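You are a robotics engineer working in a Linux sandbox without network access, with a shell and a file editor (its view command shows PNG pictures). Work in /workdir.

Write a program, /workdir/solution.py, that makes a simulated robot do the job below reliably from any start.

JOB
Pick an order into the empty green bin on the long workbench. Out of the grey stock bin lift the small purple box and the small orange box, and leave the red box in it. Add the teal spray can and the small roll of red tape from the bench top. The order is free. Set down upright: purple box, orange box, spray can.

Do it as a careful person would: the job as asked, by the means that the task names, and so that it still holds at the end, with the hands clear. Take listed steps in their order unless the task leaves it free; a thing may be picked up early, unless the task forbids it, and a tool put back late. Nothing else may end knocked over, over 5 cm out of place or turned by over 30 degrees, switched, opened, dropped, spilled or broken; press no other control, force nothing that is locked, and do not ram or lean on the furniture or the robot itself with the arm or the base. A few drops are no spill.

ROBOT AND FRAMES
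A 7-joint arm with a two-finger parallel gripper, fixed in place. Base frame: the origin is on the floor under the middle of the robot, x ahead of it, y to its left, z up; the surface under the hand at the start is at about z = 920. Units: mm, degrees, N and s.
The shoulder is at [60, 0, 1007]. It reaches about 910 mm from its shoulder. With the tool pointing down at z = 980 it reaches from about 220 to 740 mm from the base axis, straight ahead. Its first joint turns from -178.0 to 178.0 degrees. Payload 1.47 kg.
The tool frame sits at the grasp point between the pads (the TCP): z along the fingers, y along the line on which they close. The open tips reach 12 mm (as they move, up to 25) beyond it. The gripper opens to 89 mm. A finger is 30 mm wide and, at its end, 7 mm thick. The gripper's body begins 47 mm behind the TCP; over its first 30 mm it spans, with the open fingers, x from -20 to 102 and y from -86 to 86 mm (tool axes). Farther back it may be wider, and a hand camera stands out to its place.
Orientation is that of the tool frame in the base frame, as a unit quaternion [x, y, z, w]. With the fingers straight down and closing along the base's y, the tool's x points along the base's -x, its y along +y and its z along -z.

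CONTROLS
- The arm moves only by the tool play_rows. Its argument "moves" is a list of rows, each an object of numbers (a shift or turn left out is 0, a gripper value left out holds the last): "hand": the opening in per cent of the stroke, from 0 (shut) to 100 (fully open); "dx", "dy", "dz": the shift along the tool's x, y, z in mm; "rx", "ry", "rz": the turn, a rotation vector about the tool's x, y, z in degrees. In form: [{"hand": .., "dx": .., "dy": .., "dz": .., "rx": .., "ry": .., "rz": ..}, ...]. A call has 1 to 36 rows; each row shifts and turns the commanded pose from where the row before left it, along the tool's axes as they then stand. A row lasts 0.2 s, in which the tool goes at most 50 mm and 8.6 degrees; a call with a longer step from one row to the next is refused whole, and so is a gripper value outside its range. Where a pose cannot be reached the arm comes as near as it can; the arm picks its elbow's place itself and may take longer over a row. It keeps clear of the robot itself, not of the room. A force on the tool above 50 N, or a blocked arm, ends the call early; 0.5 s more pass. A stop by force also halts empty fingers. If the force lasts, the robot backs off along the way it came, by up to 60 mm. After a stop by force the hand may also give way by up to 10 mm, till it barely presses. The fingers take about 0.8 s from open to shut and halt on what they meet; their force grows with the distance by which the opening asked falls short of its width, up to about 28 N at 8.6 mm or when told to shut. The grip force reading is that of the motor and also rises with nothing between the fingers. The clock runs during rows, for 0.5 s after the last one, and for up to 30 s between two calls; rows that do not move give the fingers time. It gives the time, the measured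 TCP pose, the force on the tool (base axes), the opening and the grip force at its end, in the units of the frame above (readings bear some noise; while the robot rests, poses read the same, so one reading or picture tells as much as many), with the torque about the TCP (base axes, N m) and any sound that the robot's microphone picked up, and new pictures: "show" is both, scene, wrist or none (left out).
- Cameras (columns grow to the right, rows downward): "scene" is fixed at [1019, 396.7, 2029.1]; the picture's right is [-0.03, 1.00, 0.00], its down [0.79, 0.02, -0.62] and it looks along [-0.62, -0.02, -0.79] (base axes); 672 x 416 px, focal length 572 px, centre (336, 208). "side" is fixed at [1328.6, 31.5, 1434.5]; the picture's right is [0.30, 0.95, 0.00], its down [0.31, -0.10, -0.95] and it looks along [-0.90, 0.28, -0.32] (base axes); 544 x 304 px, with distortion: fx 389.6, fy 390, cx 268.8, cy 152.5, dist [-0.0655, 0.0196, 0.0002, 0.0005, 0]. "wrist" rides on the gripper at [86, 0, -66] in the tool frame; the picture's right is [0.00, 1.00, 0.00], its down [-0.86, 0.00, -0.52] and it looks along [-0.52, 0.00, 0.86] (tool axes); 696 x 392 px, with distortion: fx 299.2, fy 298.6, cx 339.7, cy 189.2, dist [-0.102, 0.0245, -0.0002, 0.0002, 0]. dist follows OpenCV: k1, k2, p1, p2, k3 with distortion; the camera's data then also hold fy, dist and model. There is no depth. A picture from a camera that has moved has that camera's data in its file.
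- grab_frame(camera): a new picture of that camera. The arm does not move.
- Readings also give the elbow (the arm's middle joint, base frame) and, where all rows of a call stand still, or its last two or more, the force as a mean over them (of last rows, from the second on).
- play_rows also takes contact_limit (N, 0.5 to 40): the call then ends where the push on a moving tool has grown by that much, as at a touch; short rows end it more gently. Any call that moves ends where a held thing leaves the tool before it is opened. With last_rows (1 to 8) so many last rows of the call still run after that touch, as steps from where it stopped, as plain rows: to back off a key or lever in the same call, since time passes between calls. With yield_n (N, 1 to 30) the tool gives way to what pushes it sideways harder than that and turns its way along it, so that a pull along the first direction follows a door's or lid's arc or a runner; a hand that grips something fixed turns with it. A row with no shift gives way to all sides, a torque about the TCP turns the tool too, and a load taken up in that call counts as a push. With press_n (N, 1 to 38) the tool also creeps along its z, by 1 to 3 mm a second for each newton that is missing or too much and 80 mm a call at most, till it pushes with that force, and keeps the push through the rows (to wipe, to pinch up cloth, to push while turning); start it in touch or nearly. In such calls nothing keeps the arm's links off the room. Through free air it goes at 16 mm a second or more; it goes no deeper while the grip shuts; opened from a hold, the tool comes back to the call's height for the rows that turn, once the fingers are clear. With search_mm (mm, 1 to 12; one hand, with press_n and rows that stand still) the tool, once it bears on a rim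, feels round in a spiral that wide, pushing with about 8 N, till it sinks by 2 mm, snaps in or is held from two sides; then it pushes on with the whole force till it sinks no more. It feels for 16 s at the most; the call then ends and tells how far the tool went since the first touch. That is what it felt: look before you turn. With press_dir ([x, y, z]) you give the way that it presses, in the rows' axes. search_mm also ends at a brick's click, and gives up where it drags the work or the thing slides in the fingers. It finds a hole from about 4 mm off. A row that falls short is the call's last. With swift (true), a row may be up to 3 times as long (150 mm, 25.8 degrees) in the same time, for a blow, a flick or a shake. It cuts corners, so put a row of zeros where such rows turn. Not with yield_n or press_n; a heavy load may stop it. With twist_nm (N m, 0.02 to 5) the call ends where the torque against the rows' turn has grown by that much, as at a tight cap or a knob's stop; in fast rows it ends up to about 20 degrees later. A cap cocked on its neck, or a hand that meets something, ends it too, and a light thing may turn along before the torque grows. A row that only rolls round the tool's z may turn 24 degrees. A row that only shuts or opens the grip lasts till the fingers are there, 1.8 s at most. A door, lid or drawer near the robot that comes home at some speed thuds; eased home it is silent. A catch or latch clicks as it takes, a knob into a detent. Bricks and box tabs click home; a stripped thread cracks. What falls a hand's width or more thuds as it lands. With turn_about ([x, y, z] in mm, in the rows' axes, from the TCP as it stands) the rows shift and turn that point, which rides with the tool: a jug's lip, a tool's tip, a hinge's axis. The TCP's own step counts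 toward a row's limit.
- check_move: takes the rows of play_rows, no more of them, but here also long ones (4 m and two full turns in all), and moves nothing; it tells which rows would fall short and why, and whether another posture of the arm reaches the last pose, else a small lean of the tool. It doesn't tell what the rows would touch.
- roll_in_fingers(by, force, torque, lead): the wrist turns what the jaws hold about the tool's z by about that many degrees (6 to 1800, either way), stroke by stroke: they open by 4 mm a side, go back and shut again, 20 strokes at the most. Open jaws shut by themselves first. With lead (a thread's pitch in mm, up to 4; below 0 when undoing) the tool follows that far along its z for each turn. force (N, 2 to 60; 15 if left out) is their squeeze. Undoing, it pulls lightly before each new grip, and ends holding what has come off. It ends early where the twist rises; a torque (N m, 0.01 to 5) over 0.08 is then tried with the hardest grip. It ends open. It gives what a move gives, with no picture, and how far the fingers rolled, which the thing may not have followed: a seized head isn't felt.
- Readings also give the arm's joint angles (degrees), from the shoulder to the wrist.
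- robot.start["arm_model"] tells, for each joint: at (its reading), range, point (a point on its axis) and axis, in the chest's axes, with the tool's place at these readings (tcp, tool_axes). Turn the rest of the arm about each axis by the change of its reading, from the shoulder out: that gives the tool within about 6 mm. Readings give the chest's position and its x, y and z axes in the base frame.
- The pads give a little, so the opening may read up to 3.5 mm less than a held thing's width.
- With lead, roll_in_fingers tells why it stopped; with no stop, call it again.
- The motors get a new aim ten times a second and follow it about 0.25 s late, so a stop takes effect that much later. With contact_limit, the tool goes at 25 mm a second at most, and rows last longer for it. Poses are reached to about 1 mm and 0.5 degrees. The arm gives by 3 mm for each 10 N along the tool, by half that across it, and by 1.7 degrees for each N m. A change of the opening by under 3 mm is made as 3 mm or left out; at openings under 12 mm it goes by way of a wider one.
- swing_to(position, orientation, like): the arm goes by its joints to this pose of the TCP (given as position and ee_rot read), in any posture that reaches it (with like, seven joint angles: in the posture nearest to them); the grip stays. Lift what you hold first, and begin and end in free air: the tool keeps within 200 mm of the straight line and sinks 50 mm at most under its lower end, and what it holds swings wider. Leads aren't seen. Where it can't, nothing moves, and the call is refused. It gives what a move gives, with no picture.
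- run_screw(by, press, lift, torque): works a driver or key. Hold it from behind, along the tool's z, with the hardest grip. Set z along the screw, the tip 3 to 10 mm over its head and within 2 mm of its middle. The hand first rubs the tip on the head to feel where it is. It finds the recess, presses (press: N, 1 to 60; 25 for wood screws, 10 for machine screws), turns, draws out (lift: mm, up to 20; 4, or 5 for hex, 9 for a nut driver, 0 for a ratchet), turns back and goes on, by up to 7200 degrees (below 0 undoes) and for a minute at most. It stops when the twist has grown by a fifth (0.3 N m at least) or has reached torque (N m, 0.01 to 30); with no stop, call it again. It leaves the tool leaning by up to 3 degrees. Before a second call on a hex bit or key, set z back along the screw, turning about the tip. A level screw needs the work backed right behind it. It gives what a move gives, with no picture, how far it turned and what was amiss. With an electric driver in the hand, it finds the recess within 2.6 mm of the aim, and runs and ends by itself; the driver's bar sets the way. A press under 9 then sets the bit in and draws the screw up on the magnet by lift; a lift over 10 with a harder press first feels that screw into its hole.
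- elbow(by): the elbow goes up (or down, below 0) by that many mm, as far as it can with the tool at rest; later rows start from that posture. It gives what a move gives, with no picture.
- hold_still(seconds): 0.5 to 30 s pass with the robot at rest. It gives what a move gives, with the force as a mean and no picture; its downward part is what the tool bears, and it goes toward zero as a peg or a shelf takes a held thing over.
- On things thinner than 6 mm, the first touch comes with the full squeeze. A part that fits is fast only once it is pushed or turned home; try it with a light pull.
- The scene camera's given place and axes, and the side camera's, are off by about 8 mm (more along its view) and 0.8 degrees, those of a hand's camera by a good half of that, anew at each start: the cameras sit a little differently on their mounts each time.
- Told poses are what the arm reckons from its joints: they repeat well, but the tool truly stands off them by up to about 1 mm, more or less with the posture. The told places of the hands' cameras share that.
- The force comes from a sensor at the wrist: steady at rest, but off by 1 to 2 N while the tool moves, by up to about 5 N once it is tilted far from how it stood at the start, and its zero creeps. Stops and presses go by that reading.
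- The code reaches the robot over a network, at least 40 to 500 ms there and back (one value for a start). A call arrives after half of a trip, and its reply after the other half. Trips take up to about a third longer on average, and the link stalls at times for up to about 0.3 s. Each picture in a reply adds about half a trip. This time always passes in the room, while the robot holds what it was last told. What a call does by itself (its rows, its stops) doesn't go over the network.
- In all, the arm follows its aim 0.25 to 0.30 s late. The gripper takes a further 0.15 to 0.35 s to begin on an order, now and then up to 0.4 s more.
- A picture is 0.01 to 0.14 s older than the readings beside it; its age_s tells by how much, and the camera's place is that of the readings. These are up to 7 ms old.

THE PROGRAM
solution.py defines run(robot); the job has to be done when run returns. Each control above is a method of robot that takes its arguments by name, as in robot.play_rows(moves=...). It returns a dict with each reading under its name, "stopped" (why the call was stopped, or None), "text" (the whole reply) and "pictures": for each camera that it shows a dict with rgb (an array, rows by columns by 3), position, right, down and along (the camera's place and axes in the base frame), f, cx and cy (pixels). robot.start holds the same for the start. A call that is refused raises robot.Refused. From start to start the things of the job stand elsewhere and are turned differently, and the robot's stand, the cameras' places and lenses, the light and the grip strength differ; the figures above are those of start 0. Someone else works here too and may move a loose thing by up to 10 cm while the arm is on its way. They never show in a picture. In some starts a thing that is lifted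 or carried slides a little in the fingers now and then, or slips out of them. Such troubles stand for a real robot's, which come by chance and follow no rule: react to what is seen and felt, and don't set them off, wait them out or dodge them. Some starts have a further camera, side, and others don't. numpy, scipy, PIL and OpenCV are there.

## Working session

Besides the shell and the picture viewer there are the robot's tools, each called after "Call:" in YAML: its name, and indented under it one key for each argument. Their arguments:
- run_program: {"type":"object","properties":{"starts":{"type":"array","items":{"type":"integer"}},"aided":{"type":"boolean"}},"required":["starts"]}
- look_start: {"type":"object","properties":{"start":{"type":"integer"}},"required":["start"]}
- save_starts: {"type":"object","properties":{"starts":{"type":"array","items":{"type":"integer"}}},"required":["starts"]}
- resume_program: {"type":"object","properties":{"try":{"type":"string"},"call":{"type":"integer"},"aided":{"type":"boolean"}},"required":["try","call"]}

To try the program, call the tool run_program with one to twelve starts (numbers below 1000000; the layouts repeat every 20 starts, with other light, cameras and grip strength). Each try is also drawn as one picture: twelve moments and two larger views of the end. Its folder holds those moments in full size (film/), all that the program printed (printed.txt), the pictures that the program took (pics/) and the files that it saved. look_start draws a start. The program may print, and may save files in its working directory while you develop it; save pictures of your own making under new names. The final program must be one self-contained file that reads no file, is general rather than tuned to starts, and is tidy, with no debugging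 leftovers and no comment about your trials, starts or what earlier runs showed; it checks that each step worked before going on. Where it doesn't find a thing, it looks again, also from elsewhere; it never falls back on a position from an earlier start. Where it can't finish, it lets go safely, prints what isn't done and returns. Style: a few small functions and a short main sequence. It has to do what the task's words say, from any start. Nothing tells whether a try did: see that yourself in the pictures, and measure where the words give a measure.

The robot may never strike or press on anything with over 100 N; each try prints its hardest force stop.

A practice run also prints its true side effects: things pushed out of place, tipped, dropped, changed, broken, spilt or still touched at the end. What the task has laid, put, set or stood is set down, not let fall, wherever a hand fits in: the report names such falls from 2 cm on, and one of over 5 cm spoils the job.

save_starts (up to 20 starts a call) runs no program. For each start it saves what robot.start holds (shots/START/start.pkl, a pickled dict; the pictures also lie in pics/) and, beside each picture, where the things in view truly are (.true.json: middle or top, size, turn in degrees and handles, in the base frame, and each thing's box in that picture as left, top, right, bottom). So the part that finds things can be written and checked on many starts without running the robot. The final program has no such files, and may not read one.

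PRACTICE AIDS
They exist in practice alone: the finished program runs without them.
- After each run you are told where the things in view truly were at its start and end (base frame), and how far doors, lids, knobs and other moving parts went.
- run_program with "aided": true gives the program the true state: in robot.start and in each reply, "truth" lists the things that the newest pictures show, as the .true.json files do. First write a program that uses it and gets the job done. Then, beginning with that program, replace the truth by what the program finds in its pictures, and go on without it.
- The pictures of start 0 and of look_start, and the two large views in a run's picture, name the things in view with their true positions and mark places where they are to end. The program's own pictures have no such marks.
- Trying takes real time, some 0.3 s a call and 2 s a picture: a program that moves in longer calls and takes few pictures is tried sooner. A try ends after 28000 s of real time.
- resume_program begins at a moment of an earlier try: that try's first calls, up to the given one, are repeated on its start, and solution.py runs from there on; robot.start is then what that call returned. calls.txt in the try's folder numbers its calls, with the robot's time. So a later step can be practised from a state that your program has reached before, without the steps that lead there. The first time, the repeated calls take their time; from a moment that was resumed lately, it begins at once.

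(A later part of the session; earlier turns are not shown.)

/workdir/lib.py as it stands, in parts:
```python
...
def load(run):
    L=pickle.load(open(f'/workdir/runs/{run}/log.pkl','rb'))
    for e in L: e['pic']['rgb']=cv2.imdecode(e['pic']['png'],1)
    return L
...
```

Call:
run_program:
  starts: [26,22,39,43,35,23]
  aided: true

```text
start 26: the program ran to its end; ended at 593 s after 399 calls; force stops 0; side effects: marking spray can is still touched; picture: runs/019_start26/film.png
truly, at the start (base frame, mm): rivets box middle [170.0, 495.0, 965.0], turned -135.0 degrees; green parts bin top [378.0, 169.0, 923.0], turned -133.0 degrees; wall anchors box middle [71.0, 594.0, 965.0], turned -135.0 degrees; starting fluid spray can middle [778.0, 549.0, 1020.0], turned -85.0 degrees; electrical tape roll middle [296.0, 419.0, 929.0], turned 173.0 degrees; parts bin middle [148.0, 573.0, 980.0], turned -135.0 degrees; roofing nails box middle [184.0, 608.0, 965.0], turned -135.0 degrees; parts bin middle [378.0, 169.0, 980.0], turned -133.0 degrees; duct tape roll middle [423.0, 706.0, 1211.0], turned -45.0 degrees
truly, at the end (base frame, mm): rivets box middle [299.0, 180.0, 965.0], turned -134.0 degrees; wall anchors box middle [403.0, 80.0, 965.0], turned -129.0 degrees; starting fluid spray can middle [778.0, 549.0, 1020.0], turned -85.0 degrees; electrical tape roll middle [353.0, 134.0, 932.0], turned 138.0 degrees; marking spray can middle [747.0, 434.0, 1020.0], turned 37.0 degrees; quart floor paint can middle [624.0, 585.0, 981.0], turned 21.0 degrees; lubricant spray can middle [815.0, 373.0, 1020.0], turned -83.0 degrees; degreaser spray can middle [872.0, 309.0, 1020.0], turned -76.0 degrees; quart varnish can middle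 [535.0, 681.0, 981.0], turned -17.0 degrees; masking tape roll middle [520.0, 803.0, 1211.0], turned -45.0 degrees; emery cloth roll middle [488.0, 771.0, 1211.0], turned -45.0 degrees; joint tape roll middle [553.0, 836.0, 1211.0], turned -45.0 degrees; friction tape roll middle [455.0, 738.0, 1211.0], turned -45.0 degrees; duct tape roll middle [423.0, 706.0, 1211.0], turned -45.0 degrees; flat file middle [774.0, 158.0, 930.0], turned -45.0 degrees; quart trim enamel can middle [438.0, 769.0, 981.0], turned -44.0 degrees
down
spray can: the hand touched something on its way down
spray can: the hand touched something on its way down
spray can: the hand touched something on its way down
spray can: the hand touched something on its way down
spray can: the hand touched something on its way down
spray can: the hand touched something on its way down
spray can: the hand touched something on its way down
spray can: the hand touched something on its way down
Not done: the spray can has not been set down in the green bin.

start 22: the program ran to its end; ended at 691 s after 453 calls; force stops 0; side effects: none; picture: runs/019_start22/film.png
truly, at the start (base frame, mm): rivets box middle [99.0, 495.0, 965.0], turned -135.0 degrees; green parts bin top [435.0, 94.0, 923.0], turned 40.0 degrees; wall anchors box middle [0.0, 594.0, 965.0], turned -135.0 degrees; starting fluid spray can middle [660.0, 561.0, 953.0], turned 148.0 degrees; electrical tape roll middle [163.0, 349.0, 929.0], turned -123.0 degrees; parts bin middle [78.0, 573.0, 980.0], turned -135.0 degrees; roofing nails box middle [113.0, 608.0, 965.0], turned -135.0 degrees
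truly, at the end (base frame, mm): rivets box middle [380.0, 157.0, 965.0], turned 130.0 degrees; wall anchors box middle [492.0, 25.0, 965.0], turned 130.0 degrees; starting fluid spray can middle [472.0, 129.0, 1025.0], turned 144.0 degrees; electrical tape roll middle [406.0, 71.0, 932.0], turned 180.0 degrees; parts bin middle [436.0, 95.0, 980.0], turned 40.0 degrees; flat file middle [703.0, 158.0, 930.0], turned -45.0 degrees; spirit level middle [692.0, 54.0, 946.0], turned -41.0 degrees
truly, parts that move: first caster wheel turns from 0 (shut) to 360 (open) degrees: -0 at the start, -0 to -0 on the way, -0 at the end
purple box: it slipped out of the hand
orange box: it slipped out of the hand
orange box: it slipped out of the hand
orange box: it slipped out of the hand
spray can: it could not be set down

start 39: the program ran to its end; ended at 926 s after 458 calls; force stops 0; side effects: none; picture: runs/019_start39/film.png
truly, at the start (base frame, mm): rivets box middle [134.0, 601.0, 965.0], turned -135.0 degrees; green parts bin top [349.0, 377.0, 923.0], turned -40.0 degrees; wall anchors box middle [35.0, 700.0, 965.0], turned -135.0 degrees; starting fluid spray can middle [633.0, 472.0, 1020.0], turned 50.0 degrees; electrical tape roll middle [244.0, 494.0, 929.0], turned 136.0 degrees; parts bin middle [349.0, 377.0, 980.0], turned -40.0 degrees
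truly, at the end (base frame, mm): rivets box middle [357.0, 452.0, 965.0], turned -40.0 degrees; green parts bin top [349.0, 377.0, 923.0], turned -40.0 degrees; wall anchors box middle [288.0, 334.0, 965.0], turned -130.0 degrees; starting fluid spray can middle [386.0, 345.0, 1023.0], turned 65.0 degrees; electrical tape roll middle [244.0, 494.0, 929.0], turned 136.0 degrees; parts bin middle [349.0, 377.0, 980.0], turned -40.0 degrees
tape: it is no longer there
tape: it is no longer there
tape: it is no longer there
tape: it is no longer there
tape: it is no longer there
tape: it is no longer there
tape: it is no longer there
spray can: it slipped out of the hand
tape: it is no longer there
tape: it is no longer there
tape: it is no longer there
tape: it is no longer there
tape: it is no longer there
tape: it is no longer there
tape: it is no longer there
Not done: the tape has not been set down in the green bin.

start 43: the program ran to its end; ended at 660 s after 446 calls; force stops 0; side effects: none; picture: runs/019_start43/film.png
truly, at the start (base frame, mm): rivets box middle [134.0, 601.0, 965.0], turned -135.0 degrees; green parts bin top [389.0, 361.0, 923.0], turned -135.0 degrees; wall anchors box middle [35.0, 700.0, 965.0], turned -135.0 degrees; starting fluid spray can middle [431.0, 533.0, 1020.0], turned -129.0 degrees; electrical tape roll middle [150.0, 424.0, 929.0], turned 56.0 degrees
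truly, at the end (base frame, mm): rivets box middle [318.0, 387.0, 965.0], turned -135.0 degrees; wall anchors box middle [418.0, 290.0, 965.0], turned -134.0 degrees; starting fluid spray can middle [423.0, 392.0, 1023.0], turned -140.0 degrees; electrical tape roll middle [209.0, 502.0, 929.0], turned 62.0 degrees; parts bin middle [389.0, 361.0, 980.0], turned -135.0 degrees
tape: it has moved
tape: it is no longer there
tape: it is no longer there
tape: it is no longer there
tape: it is no longer there
tape: it is no longer there
tape: it is no longer there
tape: it is no longer there
tape: it is no longer there
tape: it is no longer there
tape: it is no longer there
tape: it is no longer there
tape: it is no longer there
tape: it is no longer there
Not done: the tape has not been set down in the green bin.

start 35: the program ran to its end; ended at 366 s after 207 calls; force stops 0; side effects: none; picture: runs/019_start35/film.png
truly, at the start (base frame, mm): rivets box middle [205.0, 460.0, 965.0], turned -135.0 degrees; green parts bin top [489.0, 266.0, 923.0], turned 120.0 degrees; wall anchors box middle [106.0, 559.0, 965.0], turned -135.0 degrees; starting fluid spray can middle [720.0, 461.0, 1020.0], turned 68.0 degrees; electrical tape roll middle [206.0, 275.0, 929.0], turned 162.0 degrees; parts bin middle [184.0, 537.0, 980.0], turned -135.0 degrees; roofing nails box middle [219.0, 573.0, 965.0], turned -135.0 degrees; parts bin middle [489.0, 266.0, 980.0], turned 120.0 degrees
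truly, at the end (base frame, mm): rivets box middle [426.0, 212.0, 965.0], turned -151.0 degrees; green parts bin top [489.0, 266.0, 923.0], turned 120.0 degrees; wall anchors box middle [570.0, 269.0, 965.0], turned -61.0 degrees; starting fluid spray can middle [469.0, 310.0, 1023.0], turned 77.0 degrees; electrical tape roll middle [501.0, 248.0, 932.0], turned -180.0 degrees; parts bin middle [489.0, 266.0, 980.0], turned 120.0 degrees; duct tape roll middle [458.0, 670.0, 1211.0], turned -45.0 degrees; friction tape roll middle [491.0, 703.0, 1211.0], turned -45.0 degrees; marking spray can middle [782.0, 398.0, 1020.0], turned 39.0 degrees

start 23: the program ran to its end; ended at 784 s after 542 calls; force stops 0; side effects: rivets box tipped; roofing nails box was pushed out of place; parts bin was pushed out of place; rivets box was dropped, not set down; picture: runs/019_start23/film.png
truly, at the start (base frame, mm): rivets box middle [134.0, 601.0, 965.0], turned -135.0 degrees; green parts bin top [389.0, 361.0, 923.0], turned -135.0 degrees; wall anchors box middle [35.0, 700.0, 965.0], turned -135.0 degrees; starting fluid spray can middle [431.0, 533.0, 1020.0], turned -129.0 degrees; electrical tape roll middle [150.0, 424.0, 929.0], turned 56.0 degrees; parts bin middle [113.0, 679.0, 980.0], turned -135.0 degrees; roofing nails box middle [148.0, 714.0, 965.0], turned -135.0 degrees; parts bin middle [389.0, 361.0, 980.0], turned -135.0 degrees
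truly, at the end (base frame, mm): rivets box middle [195.0, 558.0, 953.0], turned -73.0 degrees; green parts bin top [379.0, 349.0, 923.0], turned -133.0 degrees; wall anchors box middle [8.0, 643.0, 965.0], turned -136.0 degrees; starting fluid spray can middle [414.0, 387.0, 1023.0], turned -88.0 degrees; electrical tape roll middle [363.0, 331.0, 932.0], turned 6.0 degrees; parts bin middle [379.0, 349.0, 980.0], turned -133.0 degrees
t
purple box: stopped in row 3: the held thing left the tool; the commanded pose is now the measured one
orange box: the hand cannot get at it
orange box: the hand cannot get at it
orange box: the hand cannot get at it
orange box: the hand cannot get at it
orange box: the hand cannot get at it
orange box: the hand cannot get at it
orange box: the hand cannot get at it
Not done: the purple box has not been set down in the green bin.
Not done: the orange box has not been set down in the green bin.
```

```bash
cd /workdir && grep -v "recognise.*None\|track \(green\|grey\|red\)" runs/019_start22/out.txt | cut -c1-190 | sed -n '12,175p' | grep -v "      track"
```

```text
   scan #51 t67 cpu4 tape [164.4 349.6 929.5] True
      recognise can s0.54 up[-1.0, 0.0, 0.0] err [-0.1  3.9  0. ] tilt 90
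   scan #64 t81 cpu3 spray can [687.2 579.3 953. ] True
   choose_grasp #69 t88 cpu0 tape [164.5 350.1 943.  427.4   0. ] r365 roll-6 cost 2.5 depth -4
   check_load #81 t106 cpu0 [-0.7 -0.1 15. ] tape s0.58 up[0.02, -0.0, 1.0] err [-0.8  0.2  0.3]
   pick #81 t106 cpu0 w 58.8 F [-0.3, 0.0, -0.6] joints [60.1, -21.0, 12.2, 137.2, 4.8, 63.4, 2.1]
   check_load #86 t115 cpu0 [-1.1 -0.1 15.3] tape s0.53 up[-0.02, -0.0, 1.0] err [-1.1 -0.3  1.6] tilt 1
   set_down #91 t128 cpu0 True [416.3  77.5 947.8 369.7   0.1] r365 roll-3 dz -0.9 uv [-27.1  -0.6]
   choose_grasp #102 t143 cpu1 purple box [ 100.2  496.8 1000.    45.6    0. ] r498 roll-40 cost 16.5 depth 8
   check_load #114 t161 cpu0 [-1.6  0.2 36.6] purple s0.65 up[0.01, 0.0, 1.0] err [-1.2  0.5  1.4] dyaw 1.0
   pick #114 t161 cpu0 w 60.3 F [0.3, 0.0, -4.3] joints [61.4, 3.9, 24.9, 103.1, -1.6, 73.3, 40.7]
   !! moved purple (array([  99.,  495., 1139.]), -135.0, 0) -> [288. 356. 962.] -136.0 0 t 166.9 tcp [315.1, 313.9, 1176.5]
   TEXT call 117 t 166.9 heard: thud|stopped in row 11: the held thing left the tool; the commanded pose is now the measured one [315.1, 313.9, 1176.5] F [-0.1, 0.0, -0.4] w 9.9
   let_go #118 t169 cpu0 [ 314.9  314.  1176.6   42.7    0.4]
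purple box: it slipped out of the hand
      recognise purple s0.78 up[0.0, 0.0, 1.0] err [1.1 0.8 0.5] dyaw 0.1
   scan #131 t181 cpu3 purple box [314.3 312.8 962.5] True
   choose_grasp #132 t181 cpu3 purple box [289.1 356.8 970.   44.1   0. ] r424 roll-13 cost 2.6 depth 35
   check_load #144 t204 cpu0 [-1.2 -0.4  9. ] purple s0.56 up[0.01, 0.0, 1.0] err [-1.  -0.3  1. ] dyaw 0.0
   pick #144 t204 cpu0 w 60.1 F [-0.1, 0.2, -4.2] joints [45.2, -9.9, 11.2, 122.7, 2.1, 67.3, 11.4]
   check_load #149 t214 cpu0 [-1.5 -0.4 11.1] purple s0.56 up[0.0, 0.0, 1.0] err [-1.  -0.2  0.7] dyaw -0.1
   set_down #154 t227 cpu0 True [379.8 155.8 976.6 309.9   0.2] r356 roll-76 dz -0.8 uv [-4.4 82.5]
   choose_grasp #165 t243 cpu2 orange box [  1.4 595.  997.   45.8   0. ] r598 roll-50 cost 15.2 depth 11
   check_load #177 t263 cpu0 [-1.3  0.1 33.8] orange s0.58 up[0.0, 0.0, 1.0] err [-0.1  0.4  1.3] dyaw 0.8
   pick #177 t263 cpu0 w 60.1 F [0.6, -0.2, -4.3] joints [77.3, 26.9, 25.7, 74.5, -11.4, 81.0, 56.5]
   TEXT call 180 t 270.8 heard: thud|stopped in row 14: the held thing left the tool; the commanded pose is now the measured one [336.9, 306.4, 1297.7] F [0.3, -0.1, 0.2] w 0.0
   let_go #181 t273 cpu0 [ 337.1  306.5 1297.6   43.1    0.2]
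orange box: it slipped out of the hand
      recognise orange s0.75 up[0.0, 0.0, 1.0] err [1.4 1.  0.5] dyaw -0.2
   scan #193 t282 cpu4 orange box [336.1 305.5 962.5] True
   choose_grasp #194 t282 cpu2 orange box [310.4 334.  970.   44.8   0. ] r417 roll-8 cost 2.5 depth 35
   check_load #206 t306 cpu0 [0.2 0.3 8.7] orange s0.52 up[-0.01, -0.0, 1.0] err [0.6 0.3 1.4] dyaw -0.3
   pick #206 t306 cpu0 w 60.1 F [0.3, -0.4, -4.2] joints [36.5, -11.5, 15.4, 124.2, 3.5, 67.1, 5.6]
   !! moved orange (array([309., 333., 987.]), -135.0, 0) -> [307. 334. 962.] -135.0 0 t 310.5 tcp [294.6, 315.8, 1318.6]
   TEXT call 208 t 310.5 heard: thud|stopped in row 18: the held thing left the tool; the commanded pose is now the measured one [294.6, 315.8, 1318.6] F [0.3, -0.1, 0.2] w 0.0
   let_go #209 t313 cpu0 [ 294.4  315.8 1318.9   44.7   -0. ]
orange box: it slipped out of the hand
      recognise orange s0.79 up[0.0, 0.0, 1.0] err [1.4 0.6 0.5] dyaw -0.3
   scan #222 t324 cpu5 orange box [295.  315.7 962.5] True
   choose_grasp #223 t324 cpu2 orange box [308.4 334.6 970.   44.7   0. ] r417 roll-9 cost 2.5 depth 35
   check_load #235 t348 cpu0 [ 0.1 -0.2  8.9] orange s0.51 up[-0.01, 0.0, 1.0] err [0.3 0.1 1.2] dyaw -0.2
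   pick #235 t348 cpu0 w 60.1 F [0.6, 0.1, -4.4] joints [31.9, -12.2, 20.0, 124.5, 4.4, 66.9, 5.0]
   !! moved orange (array([307., 334., 987.]), -135.0, 0) -> [308. 334. 962.] -135.0 0 t 351.9 tcp [307.6, 334.3, 1279.0]
   TEXT call 237 t 351.9 heard: thud|stopped in row 15: the held thing left the tool; the commanded pose is now the measured one [307.6, 334.3, 1279.0] F [0.7, 0.5, -0.9] w 6.0
   let_go #238 t354 cpu0 [ 307.3  334.2 1279.    44.8    0.1]
orange box: it slipped out of the hand
      recognise orange s0.79 up[0.0, 0.0, 1.0] err [1.5 1.  0.5] dyaw -0.3
   scan #250 t364 cpu4 orange box [307.5 334.5 962.5] True
   choose_grasp #251 t364 cpu2 orange box [309.5 335.  970.   44.7   0. ] r418 roll-9 cost 2.5 depth 35
   check_load #263 t387 cpu0 [-1.1  0.3 10.2] orange s0.49 up[0.01, 0.0, 1.0] err [-0.6  0.4  1.7] dyaw -0.5
   pick #263 t387 cpu0 w 60.1 F [0.6, -0.1, -4.2] joints [29.0, -12.1, 22.5, 124.1, 5.1, 67.2, 4.5]
   check_load #268 t399 cpu0 [1.2 0.3 9.2] orange s0.46 up[0.03, 0.0, 1.0] err [2.3 0.9 1.3] dyaw -0.4
   set_down #273 t412 cpu0 True [491.7  23.7 974.7 309.8  -1.9] r432 roll-53 dz 0.4 uv [ -3.7 -90.1]
   choose_grasp #284 t426 cpu1 spray can [660.3 563.8 960.   59.8  35. ] r824 roll17 cost 48.5 depth 26
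   !! moved can (array([661., 560., 952.]), 148.0, 90) -> [551. 376. 952.] 148.0 90 t 450.0 tcp [508.1, 301.1, 1012.7]
   drag #296 t450 cpu1 True [ 508.1  301.1 1012.7   20.4   26. ]
   choose_grasp #304 t456 cpu4 spray can [563.4 395.4 951.   58.6  -5. ] r640 roll21 cost 8.4 depth 35
   check_load #316 t481 cpu0 [-27.7   0.4  -8.6] can s0.35 up[-0.98, 0.0, -0.18] err [-5.5  0.7 -9.7] tilt 90
   pick #316 t481 cpu0 w 63.6 F [0.4, 0.0, -3.7] joints [28.7, 43.1, 19.4, 54.4, -14.4, 89.2, -13.8]
   check_load #321 t486 cpu0 [-27.7   0.4  -8.6] can s0.35 up[-1.0, -0.0, -0.0] err [ -5.8   0.2 -13.3] tilt 78
   set_down #326 t499 cpu0 True [519.8 400.3 947.   45.    5.2] r610 roll4 dz 6.5 uv [260.  179.2]
   choose_grasp #334 t506 cpu1 spray can [532.9 416.4 951.   45.9 -10. ] r630 roll4 cost 6.7 depth 35
   check_load #346 t526 cpu0 [-42.3   0.   12.2] can s0.37 up[-1.0, 0.0, 0.05] err [-0.7  0.2  4.8] tilt 90
   pick #346 t526 cpu0 w 63.6 F [0.3, 0.0, -3.8] joints [34.0, 50.6, 19.8, 40.6, -15.1, 100.5, 1.2]
   elbow 350 [-98.4 157.5 -46.9] [ 471.1  127.4 1227.4  -19.9   77. ] [-12.0, -50.0, 31.5, 141.7, -49.0, 27.5, 77.1]
   TEXT call 351 t 539.4 out of reach, approached as far as the arm can: row 1 [471.4, 127.3, 1227.5] F [0.4, -0.5, -4.1] w 63.6
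   check_load #352 t539 cpu0 [-40.4   0.   20.3] can s0.44 up[0.11, -0.0, 0.99] err [ 0.6 -0.1 13.4] tilt 3
   check_load #356 t546 cpu0 [-41.7   0.   17.8] can s0.42 up[-0.05, -0.0, 1.0] err [-0.4  0.5 10.3] tilt 9
   set_down #357 t548 cpu0 False [ 467.   128.8 1067.8  340.    70.8] r427 roll-38 dz 160.4 uv [45.1  5.1]
   check_load #358 t548 cpu0 [-41.7   0.   17.5] can s0.41 up[-0.05, -0.0, 1.0] err [-0.6  0.2 10.1] tilt 9
   check_load #362 t554 cpu0 [-41.6   0.   17.1] can s0.43 up[-0.0, -0.0, 1.0] err [-1.1  0.1 10.3] tilt 7
   set_down #363 t556 cpu0 False [ 467.9  128.5 1068.   340.    73.5] r428 roll-37 dz 160.2 uv [45.6  4.3]
   check_load #364 t556 cpu0 [-44.3   0.   19.2] can s0.45 up[0.02, -0.0, 1.0] err [ 0.4 -0.2 10.9] tilt 6
   check_load #368 t562 cpu0 [-42.9   0.   23.1] can s0.41 up[0.06, -0.0, 1.0] err [ 2.1 -0.3 14.7] tilt 8
   set_down #369 t564 cpu0 False [ 468.   128.5 1071.   340.    72.4] r428 roll-37 dz 159.3 uv [45.6  4.3]
   check_load #370 t564 cpu0 [-40.6   0.   31.8] can s0.40 up[0.17, -0.0, 0.99] err [ 4.  -0.4 22.7] tilt 7
   check_load #374 t570 cpu0 [-42.9   0.   25.4] can s0.37 up[-0.07, -0.0, 1.0] err [ 1.7  0.4 16.8] tilt 17
   set_down #375 t572 cpu0 False [ 463.4  130.1 1073.7  340.    62.9] r424 roll-38 dz 160.1 uv [43.2  8.5]
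   check_load #376 t572 cpu0 [-44.4   0.   24.7] can s0.43 up[-0.1, -0.0, 0.99] err [ 0.4 -0.2 16.1] tilt 17
   check_load #380 t578 cpu0 [-41.8   0.   28.3] can s0.40 up[0.07, -0.0, 1.0] err [ 3.2 -0.1 19.5] tilt 11
   set_down #381 t580 cpu0 False [ 465.8  129.2 1073.3  340.    69. ] r426 roll-38 dz 159.2 uv [44.5  6.2]
   check_load #382 t580 cpu0 [-41.    0.   31.1] can s0.37 up[0.1, -0.0, 1.0] err [ 3.3  0.5 22.4] tilt 10
   let_go #388 t597 cpu0 [531.9 414.7 952.7  45.9 -10.4]
spray can: it could not be set down
      recognise can s0.55 up[-1.0, 0.0, 0.0] err [-0.1  1.6  1. ] tilt 90
   scan #401 t612 cpu4 spray can [500.  382.3 979.7] True
   choose_grasp #404 t612 cpu1 spray can [527.3 412.8 951.   46.9 -10. ] r624 roll5 cost 6.1 depth 35
   check_load #416 t635 cpu0 [-43.5  -0.1   6.8] can s0.35 up[-1.0, 0.0, -0.02] err [-1.6  0.2  0.1] tilt 90
   pick #416 t635 cpu0 w 63.6 F [0.3, -0.1, -3.5] joints [48.8, 46.3, -15.6, 47.6, 9.8, 96.9, -9.7]
   elbow 419 [  69.6 -248.   -89.5] [ 482.3  134.7 1302.2   55.1   81. ] [69.7, -59.0, -41.8, 134.5, 8.9, 20.0, -44.4]
   TEXT call 420 t 647.6 out of reach, approached as far as the arm can: row 1 [482.2, 134.5, 1302.3] F [-0.1, -0.3, -3.4] w 63.6
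   check_load #422 t649 cpu0 [-41.7  -0.1  17.9] can s0.54 up[0.15, 0.0, 0.99] err [ 0.4  0.2 11.5] tilt 2
   check_load #427 t660 cpu0 [-40.8  -0.1  18.3] can s0.48 up[0.01, 0.0, 1.0] err [ 1.6 -0.2 11.2] tilt 7
   set_down #428 t662 cpu0 False [ 469.9  122.8 1068.1   55.    72.8] r428 roll38 dz 159.3 uv [43.5 -1.3]
   check_load #429 t662 cpu0 [-39.1  -0.1  24.5] can s0.38 up[0.11, 0.0, 0.99] err [ 2.2 -0.1 18.1] tilt 7
   check_load #434 t673 cpu0 [-39.7  -0.1  22. ] can s0.46 up[-0.03, 0.0, 1.0] err [ 1.9  0.4 14.9] tilt 13
   !! moved can (array([ 463.,  113., 1039.]), 160.0, 13) -> [ 472.  129. 1025.] 144.0 33 t 674.1 tcp [468.1, 121.1, 1079.7]
   !! moved tape (array([417.,  78., 932.]), 177.0, 0) -> [406.  71. 932.] 180.0 0 t 674.1 tcp [468.1, 121.1, 1079.7]
   set_down #435 t674 cpu0 True [ 468.6  120.9 1068.6   55.    66.8] r426 roll39 dz 11.1 uv [41.2 -1.9]
cpu 80
```

```bash
cd /workdir && cat > show.py <<'E'
import sys,pickle,cv2,numpy as np
run=sys.argv[1]; ns=[int(x) for x in sys.argv[2].split(',')]; cols=int(sys.argv[3]) if len(sys.argv)>3 else 3; sc=float(sys.argv[4]) if len(sys.argv)>4 else .7
L=pickle.load(open(f'runs/{run}/log.pkl','rb')); ims=[]
for n in ns:
    e=min([e for e in L if e['cam']=='wrist'],key=lambda e:abs(e['n']-n)); im=cv2.imdecode(e['pic']['png'],1)[:,:,::-1].copy()
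    cv2.putText(im,f"{e['n']} {e['tag']}",(5,24),0,.8,(0,255,255),2); ims.append(cv2.resize(im,None,fx=sc,fy=sc,interpolation=cv2.INTER_AREA))
while len(ims)%cols: ims.append(ims[0]*0)
cv2.imwrite('v/s.png',np.vstack([np.hstack(ims[i:i+cols]) for i in range(0,len(ims),cols)]))
E
python show.py 019_start22 312,316,321,352,422,434,440,453,300
```

```text
(no output)
```

View /workdir/v/s.png

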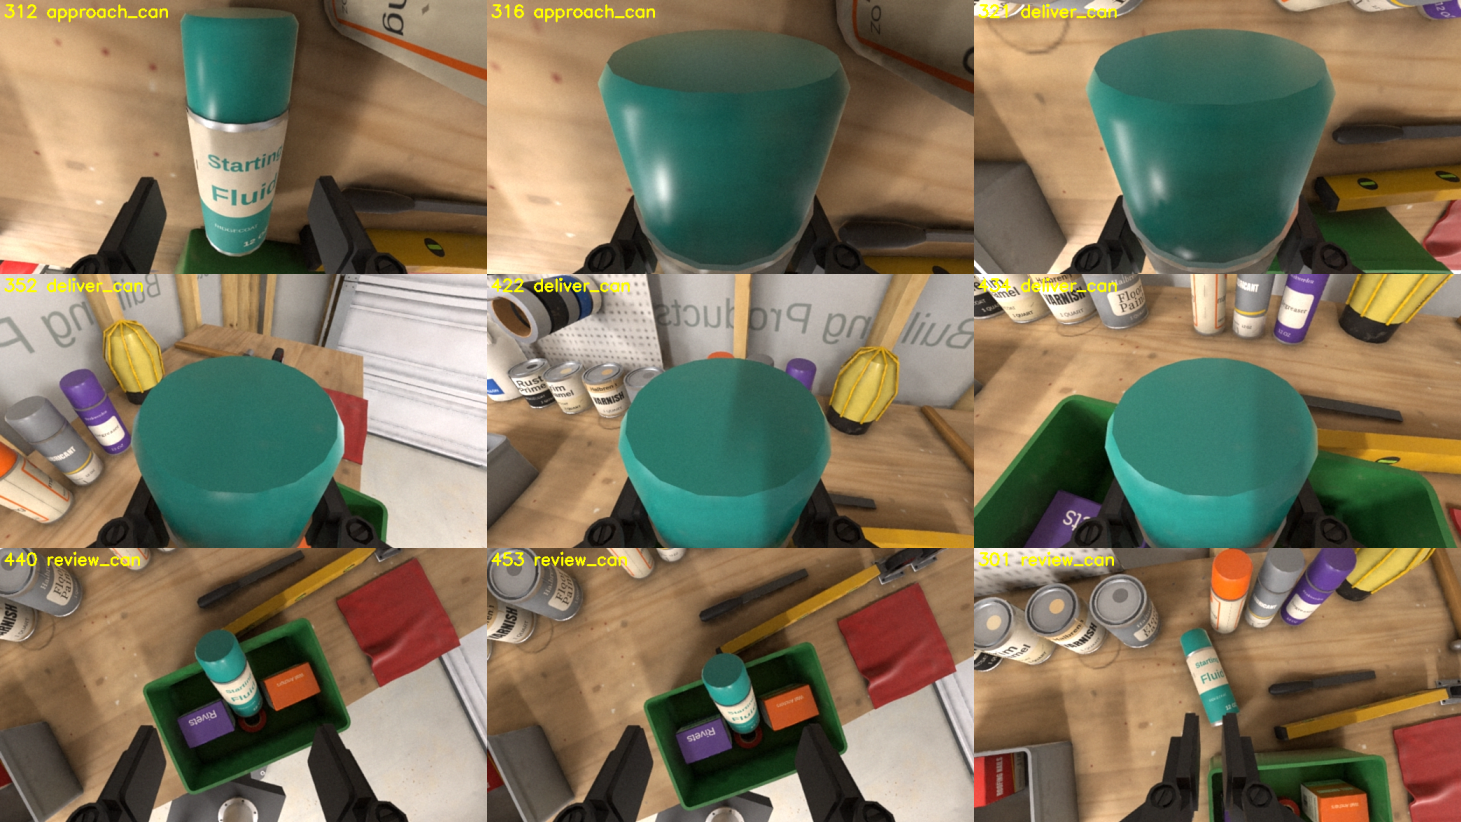

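```bash
cd /workdir && grep -v "recognise.*None\|track \(green\|grey\|red\)" runs/019_start23/out.txt | cut -c1-170 | sed -n '12,205p' | grep -v "      track\|pick #\|let_go\|scan #" | head -90
```

```text
      recognise tape s0.81 up[0.0, 0.0, 1.0] err [-1.   1.7  0.5]
      recognise can s0.46 up[0.0, 0.0, 1.0] err [-1.7  0.3  0. ]
      recognise tape s0.88 up[0.0, 0.0, 1.0] err [-0.7  1.4  0.5]
      recognise can s0.48 up[0.0, 0.0, 1.0] err [-0.4 -0.2  0. ]
   choose_grasp #105 t130 cpu0 tape [149.4 425.6 943.  408.1   0. ] r435 roll-30 cost 2.9 depth -4
   check_load #117 t149 cpu0 [-2.   0.1 16.4] tape s0.36 up[-0.0, 0.0, 1.0] err [-1.5 -0.1  2.1]
   check_load #122 t155 cpu0 [-1.8  0.1 15.7] tape s0.59 up[-0.01, -0.0, 1.0] err [-1.2  0.4  1.9]
   !! moved tape (array([ 372.,  343., 1095.]), 53.0, 1) -> [366. 341. 932.] 60.0 0 t 163.0 tcp [370.2, 342.9, 976.9]
   TEXT call 125 t 163.0 stopped in row 28: the held thing left the tool; the commanded pose is now the measured one [370.2, 342.9, 976.9] F [-0.1, 0.3, 0.2] w 48.0
tape: it slipped out of the hand
      recognise tape s0.74 up[0.0, 0.0, 1.0] err [-0.3  0.8 -2.5]
   choose_grasp #140 t179 cpu0 tape [365.7 341.8 946.   48.2   0. ] r459 roll0 cost 2.5 depth -4
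   !! moved tape (array([366., 341., 932.]), 60.0, 0) -> [446. 327. 932.] 60.0 0 t 193.9 tcp [366.5, 342.7, 971.2]
tape: it has moved
   choose_grasp #154 t201 cpu0 tape [446.3 327.9 946.  100.3   0. ] r507 roll60 cost 3.4 depth -4
   check_load #166 t220 cpu0 [-2.1  0.2 14.8] tape s0.56 up[-0.03, 0.0, 1.0] err [-0.8  0.2  1. ]
   check_load #171 t227 cpu0 [-3.3  0.2 15.6] tape s0.55 up[0.02, 0.0, 1.0] err [-1.1  0.4  1.8] tilt 2
   set_down #176 t241 cpu0 True [372.9 345.  948.1  44.9   0.1] r466 roll-3 dz -1.9 uv [-24.7   0.2]
   choose_grasp #186 t253 cpu2 purple box [133.9 602.4 997.   45.2   0. ] r607 roll-38 cost 16.0 depth 11
   check_load #198 t273 cpu0 [ 1.6  0.2 57.2] purple s0.57 up[0.03, -0.0, 1.0] err [ 3.5  0.3 -2.3] dyaw -0.2
   TEXT call 200 t 276.5 stopped in row 10: the held thing left the tool; the commanded pose is now the measured one [128.4, 543.0, 1197.0] F [-0.1, -0.2, 0.6] w 0.0
purple box: it slipped out of the hand
      recognise purple s0.76 up[-1.0, 0.0, 0.0] err [-0.8  2.  -3. ] tilt 90
   choose_grasp #216 t291 cpu5 purple box [ 174.2  576.  1002.    45.8  -15. ] r587 roll-33 cost 24.6 depth 11
   check_load #228 t319 cpu0 [10.  -0.1 33. ] purple s0.45 up[-1.0, -0.0, -0.04] err [ 1.1 -0.3 -3.6] tilt 90
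   check (row 31: the arm would meet the robot's body; short by 4.0 mm and 4.0 degrees; another posture of the arm reac
   check (row 31: the arm would meet the robot's body; short by 9.0 mm and 9.0 degrees; another posture of the arm reac
   check (row 31: the arm would meet the robot's body; short by 7.0 mm and 6.0 degrees; another posture of the arm reac
   check (row 29: the arm would meet the robot's body; short by 10.0 mm and 11.0 degrees; another posture of the arm re
   check (row 30: the arm would meet the robot's body; short by 8.0 mm and 6.0 degrees; another posture of the arm reac
   check (row 31: the arm would meet the robot's body; short by 9.0 mm and 7.0 degrees; another posture of the arm reac
   check (row 29: the arm would meet the robot's body; short by 6.0 mm and 5.0 degrees; another posture of the arm reac
   check (row 28: the arm would meet the robot's body; short by 7.0 mm and 6.0 degrees; another posture of the arm reac
purple box: it slipped out of the hand
      recognise purple s0.61 up[0.0, 1.0, 0.0] err [-44.  -17.9  -3. ] tilt 90
   choose_grasp #252 t338 cpu2 purple box None cost inf depth 0
   check (row 20: the arm would meet the robot's body; short by 20.0 mm and 0.0 degrees; no clear posture reaches the l
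   check (row 20: the arm would meet the robot's body; short by 20.0 mm and 0.0 degrees; no clear posture reaches the l
   check (row 20: the arm would meet the robot's body; short by 20.0 mm and 0.0 degrees; no clear posture reaches the l
   check (row 21: the arm would meet the robot's body; short by 20.0 mm and 0.0 degrees; no clear posture reaches the l
   check (row 20: the arm would meet the robot's body; short by 10.0 mm and 0.0 degrees; another posture of the arm rea
   check (row 20: the arm would meet the robot's body; short by 10.0 mm and 0.0 degrees; another posture of the arm rea
   check (row 21: the arm would meet the robot's body; short by 10.0 mm and 0.0 degrees; another posture of the arm rea
   check (row 21: the arm would meet the robot's body; short by 10.0 mm and 0.0 degrees; another posture of the arm rea
   check (row 21: the arm would meet the robot's body; short by 20.0 mm and 0.0 degrees; another posture of the arm rea
   check (row 22: the arm would meet the robot's body; short by 20.0 mm and 0.0 degrees; another posture of the arm rea
   check (row 21: the arm would meet the robot's body; short by 20.0 mm and 0.0 degrees; another posture of the arm rea
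   check (row 21: the arm would meet the robot's body; short by 20.0 mm and 0.0 degrees; another posture of the arm rea
   check (row 20: the arm would meet the robot's body; short by 10.0 mm and 0.0 degrees; another posture of the arm rea
   check (row 20: the arm would meet the robot's body; short by 10.0 mm and 0.0 degrees; another posture of the arm rea
   check (row 20: the arm would meet the robot's body; short by 10.0 mm and 0.0 degrees; another posture of the arm rea
   check (row 21: the arm would meet the robot's body; short by 10.0 mm and 0.0 degrees; another posture of the arm rea
purple box: the hand touched something on its way down
   choose_grasp #281 t371 cpu2 purple box None cost inf depth 0
   !! moved purple (array([ 89., 553., 953.]), -65.0, 90) -> [130. 522. 953.] -65.0 90 t 394.9 tcp [84.0, 535.0, 1008.7]
   drag #293 t395 cpu1 True [  84.   535.  1008.7   49.9   10.8]
   choose_grasp #298 t402 cpu2 purple box None cost inf depth 0
   !! moved purple (array([130., 522., 953.]), -65.0, 90) -> [158. 501. 953.] -64.0 90 t 425.8 tcp [121.6, 493.3, 1008.7]
   drag #310 t426 cpu1 True [ 121.6  493.3 1008.7   50.3   10.5]
   choose_grasp #315 t433 cpu2 purple box None cost inf depth 0
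   !! moved purple (array([158., 501., 953.]), -64.0, 90) -> [161. 503. 953.] -64.0 90 t 456.2 tcp [125.0, 497.0, 1008.7]
   drag #327 t456 cpu0 True [ 125.   497.  1008.7   60.5   10.4]
   choose_grasp #332 t463 cpu2 purple box None cost inf depth 0
   !! moved purple (array([161., 502., 953.]), -64.0, 90) -> [165. 504. 953.] -64.0 90 t 486.4 tcp [128.0, 498.0, 1008.9]
   drag #344 t486 cpu0 True [ 128.   498.  1008.9   60.1   10.1]
   choose_grasp #349 t494 cpu1 orange box None cost inf depth 0
orange box: the hand cannot get at it
   choose_grasp #352 t496 cpu1 orange box None cost inf depth 0
orange box: the hand cannot get at it
   choose_grasp #354 t496 cpu1 orange box None cost inf depth 0
orange box: the hand cannot get at it
   choose_grasp #356 t496 cpu1 orange box None cost inf depth 0
orange box: the hand cannot get at it
      recognise orange s0.57 up[0.0, 0.0, 1.0] err [ 1.3  1.  -2.5] dyaw -0.4
   choose_grasp #368 t507 cpu1 orange box None cost inf depth 0
orange box: the hand cannot get at it
   choose_grasp #372 t513 cpu1 orange box None cost inf depth 0
orange box: the hand cannot get at it
   choose_grasp #374 t513 cpu1 orange box None cost inf depth 0
orange box: the hand cannot get at it
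   choose_grasp #378 t519 cpu1 spray can [ 429.1  533.2 1085.   373.3   15. ] r648 roll-42 cost 6.2 depth 35
   check_load #390 t540 cpu0 [-19.2   0.4  66.9] can s0.32 up[0.01, 0.0, 1.0] err [-0.6  0.7  5.1]
   check_load #395 t546 cpu0 [-14.5   0.4  63. ] can s0.33 up[0.02, 0.0, 1.0] err [2.7 0.9 0.5] tilt 1
   check_load #399 t551 cpu0 [-13.1   0.4  63.4] can s0.32 up[0.04, -0.0, 1.0] err [2.3 0.6 0.5] tilt 2
   set_down #400 t553 cpu0 False [ 422.6  397.1 1087.7   45.1   13.4] r538 roll-2 dz 160.3 uv [47.5  0.4]
   check_load #401 t553 cpu0 [-16.9   0.4  71.2] can s0.38 up[0.04, -0.0, 1.0] err [0.1 0.9 4.3] tilt 2
   set_down #406 t567 cpu0 True [ 417.6  390.9 1096.1   47.1   10.9] r530 roll-0 dz -4.1 uv [55.2  0.4]
   choose_grasp #417 t578 cpu2 purple box None cost inf depth 0
   !! moved purple (array([165., 504., 953.]), -64.0, 90) -> [163. 515. 953.] -65.0 90 t 602.0 tcp [124.3, 506.8, 1010.1]
   drag #429 t602 cpu1 True [ 124.3  506.8 1010.1   59.8    9.5]
```

```bash
cd /workdir && grep -n "moved\|TEXT\|^[a-zN]" runs/019_start23/out.txt | cut -c1-200 | tail -28 | grep -v "cannot get"; grep -n "moved grey\|moved red\|moved green" runs/019_start23/out.txt | cut -c1-200;  grep -n "scan #" runs/019_start23/out.txt | head -8; python show.py 019_start23 196,198,205,226,228,243,262,300,440
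```

```text
132:   !! moved purple (array([158., 501., 953.]), -64.0, 90) -> [161. 503. 953.] -64.0 90 t 456.2 tcp [125.0, 497.0, 1008.7]
139:   !! moved purple (array([161., 502., 953.]), -64.0, 90) -> [165. 504. 953.] -64.0 90 t 486.4 tcp [128.0, 498.0, 1008.9]
207:   !! moved purple (array([165., 504., 953.]), -64.0, 90) -> [163. 515. 953.] -65.0 90 t 602.0 tcp [124.3, 506.8, 1010.1]
216:   !! moved purple (array([163., 515., 953.]), -65.0, 90) -> [169. 514. 953.] -66.0 90 t 632.3 tcp [135.0, 504.0, 1008.3]
225:   !! moved purple (array([169., 514., 953.]), -66.0, 90) -> [173. 513. 953.] -66.0 90 t 662.4 tcp [139.5, 502.6, 1008.4]
227:   TEXT call 465 t 663.4 stopped in row 3: the held thing left the tool; the commanded pose is now the measured one [143.9, 499.5, 1040.3] F [-0.3, -0.1, 0.1] w 12.1
228:purple box: stopped in row 3: the held thing left the tool; the commanded pose is now the measured one
235:   !! moved purple (array([173., 513., 953.]), -66.0, 90) -> [188. 548. 953.] -72.0 90 t 693.3 tcp [152.1, 544.9, 1008.3]
244:   !! moved purple (array([188., 548., 953.]), -72.0, 90) -> [190. 553. 953.] -72.0 90 t 726.6 tcp [154.0, 549.6, 1008.2]
253:   !! moved purple (array([190., 553., 953.]), -72.0, 90) -> [195. 558. 953.] -73.0 90 t 760.4 tcp [157.6, 555.2, 1007.9]
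298:   TEXT call 540 t 782.8 out of reach, approached as far as the arm can: row 1 [385.7, 357.4, 1281.6] F [-0.1, -0.7, 0.1] w 12.1
302:Not done: the purple box has not been set down in the green bin.
303:Not done: the orange box has not been set down in the green bin.
304:cpu 123
9:   scan #23 t26 cpu8 green bin [390.3 362.  980. ] True
16:   scan #37 t48 cpu6 red box [164.5 704.7 962.5] True
19:   scan #51 t66 cpu4 tape [149.4 425.6 929.5] True
21:   scan #65 t82 cpu3 spray can [ 451.4  522.3 1020. ] False
23:   scan #77 t98 cpu3 spray can [ 368.5 -367.7  920. ] False
25:   scan #89 t111 cpu3 spray can [532.7 -83.4 920. ] False
27:   scan #101 t124 cpu3 spray can [475.7 240.  920. ] True
42:   scan #139 t179 cpu3 tape [369.1 341.7 932.5] True
```

View /workdir/v/s.png

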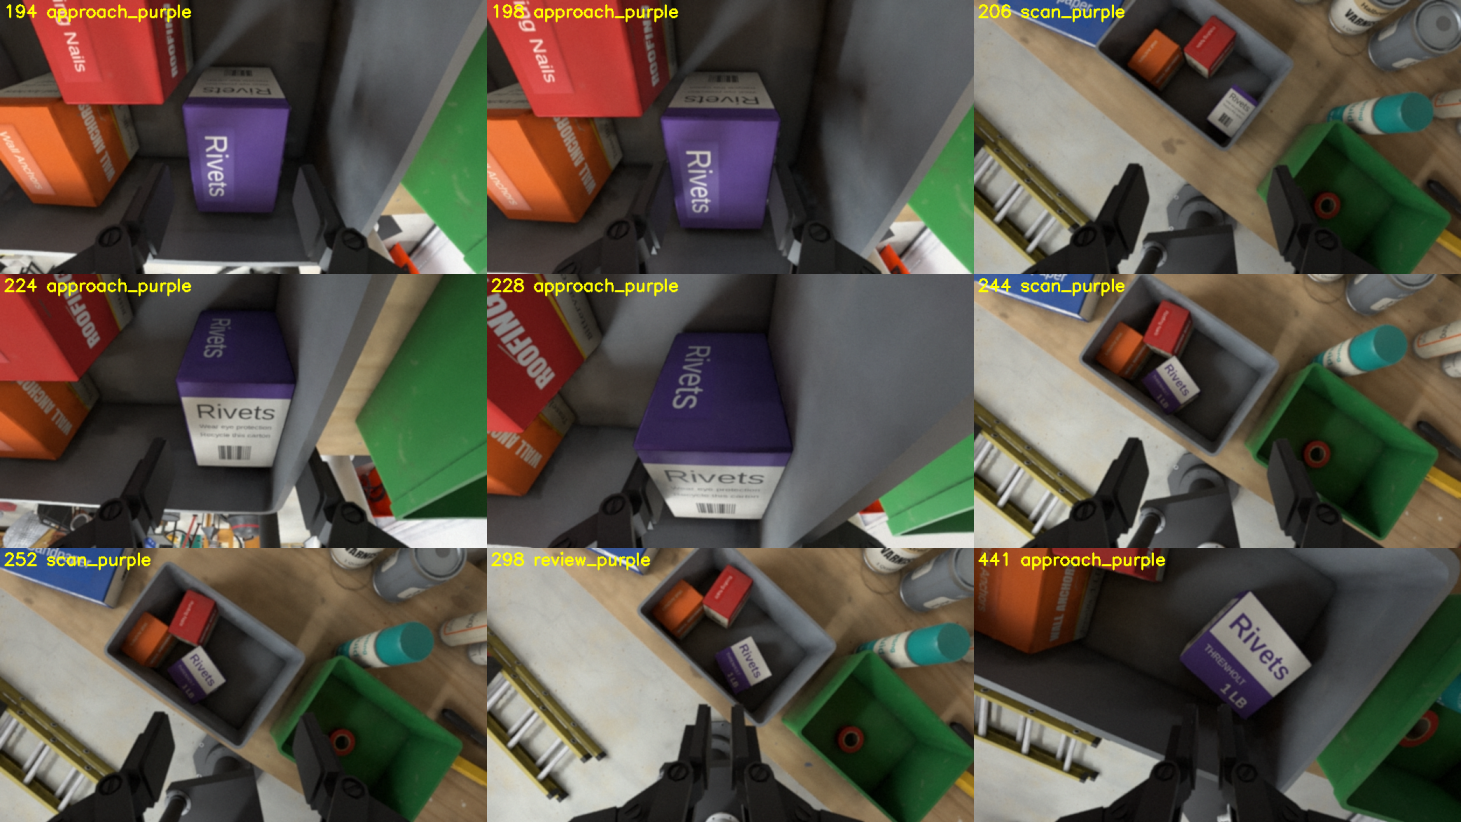

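```bash
cd /workdir && sed -n '56,92p' runs/019_start23/out.txt | cut -c1-170 | grep -v "check (row"; grep "grey s" runs/019_start*/out.txt | awk '{print $4}' | sort | uniq -c | awk '{printf "%s:%s ",$2,$1}'
```

```text
      track green s0.45 up[0.0, 0.0, 1.0] err [2.4 4.1 0. ] dyaw -0.9
   set_down #176 t241 cpu0 True [372.9 345.  948.1  44.9   0.1] r466 roll-3 dz -1.9 uv [-24.7   0.2]
      track green s0.80 up[0.0, 0.0, 1.0] err [0.9 1.8 0. ] dyaw -0.0
      track tape s0.75 up[0.0, 0.0, 1.0] err [-0.2  0.8  0.5]
      track can s0.33 up[0.0, 0.0, 1.0] err [-0.3 -0.5  0. ]
      track grey s0.90 up[0.0, 0.0, 1.0] err [-0.5  0.8  0. ] dyaw 0.0
      track red s0.69 up[0.0, 0.0, 1.0] err [-1.8  1.3 -2.5] dyaw -0.8
      track purple s0.77 up[0.0, 0.0, 1.0] err [-0.1  1.4  0.5] dyaw 0.2
      track orange s0.66 up[0.0, 0.0, 1.0] err [ 0.7  2.1 -2.5] dyaw -1.2
   choose_grasp #186 t253 cpu2 purple box [133.9 602.4 997.   45.2   0. ] r607 roll-38 cost 16.0 depth 11
      track purple s0.71 up[0.0, 0.0, 1.0] err [0.4 1.6 0.5] dyaw -0.3
      track purple s0.71 up[0.0, 0.0, 1.0] err [0.2 1.5 0.5] dyaw -0.2
   check_load #198 t273 cpu0 [ 1.6  0.2 57.2] purple s0.57 up[0.03, -0.0, 1.0] err [ 3.5  0.3 -2.3] dyaw -0.2
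   pick #198 t273 cpu0 w 60.1 F [0.3, -0.6, 3.1] joints [56.2, 32.4, 40.5, 70.3, -20.6, 84.2, 49.3]
   TEXT call 200 t 276.5 stopped in row 10: the held thing left the tool; the commanded pose is now the measured one [128.4, 543.0, 1197.0] F [-0.1, -0.2, 0.6] w 0.0
   let_go #201 t278 cpu0 [ 128.4  543.  1196.8   44.8    0.2]
purple box: it slipped out of the hand
      recognise purple s0.76 up[-1.0, 0.0, 0.0] err [-0.8  2.  -3. ] tilt 90
   scan #214 t291 cpu3 purple box [129.8 544.2 965.5] True
   choose_grasp #216 t291 cpu5 purple box [ 174.2  576.  1002.    45.8  -15. ] r587 roll-33 cost 24.6 depth 11
      track purple s0.63 up[-1.0, 0.0, -0.0] err [-0.8  0.7  0. ] tilt 90
      track purple s0.73 up[-1.0, 0.0, -0.0] err [-1.   0.5  0. ] tilt 90
   check_load #228 t319 cpu0 [10.  -0.1 33. ] purple s0.45 up[-1.0, -0.0, -0.04] err [ 1.1 -0.3 -3.6] tilt 90
   pick #228 t319 cpu0 w 63.2 F [-0.6, 0.2, -9.6] joints [60.7, 42.7, 31.9, 49.5, -12.6, 104.9, 40.5]
   let_go #239 t326 cpu0 [ 160.3  494.6 1176.4   45.7  -14.9]
purple box: it slipped out of the hand
      recognise purple s0.61 up[0.0, 1.0, 0.0] err [-44.  -17.9  -3. ] tilt 90
   scan #252 t338 cpu3 purple box [161.  495.4 965. ] True
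   choose_grasp #252 t338 cpu2 purple box None cost inf depth 0
s0.60:1 s0.61:1 s0.76:6 s0.77:7 s0.78:1 s0.79:1 s0.81:2 s0.83:1 s0.86:1 s0.87:1 s0.88:1 s0.89:2 s0.90:4 s0.91:5 s0.92:3 s0.93:3 s0.94:1 
```

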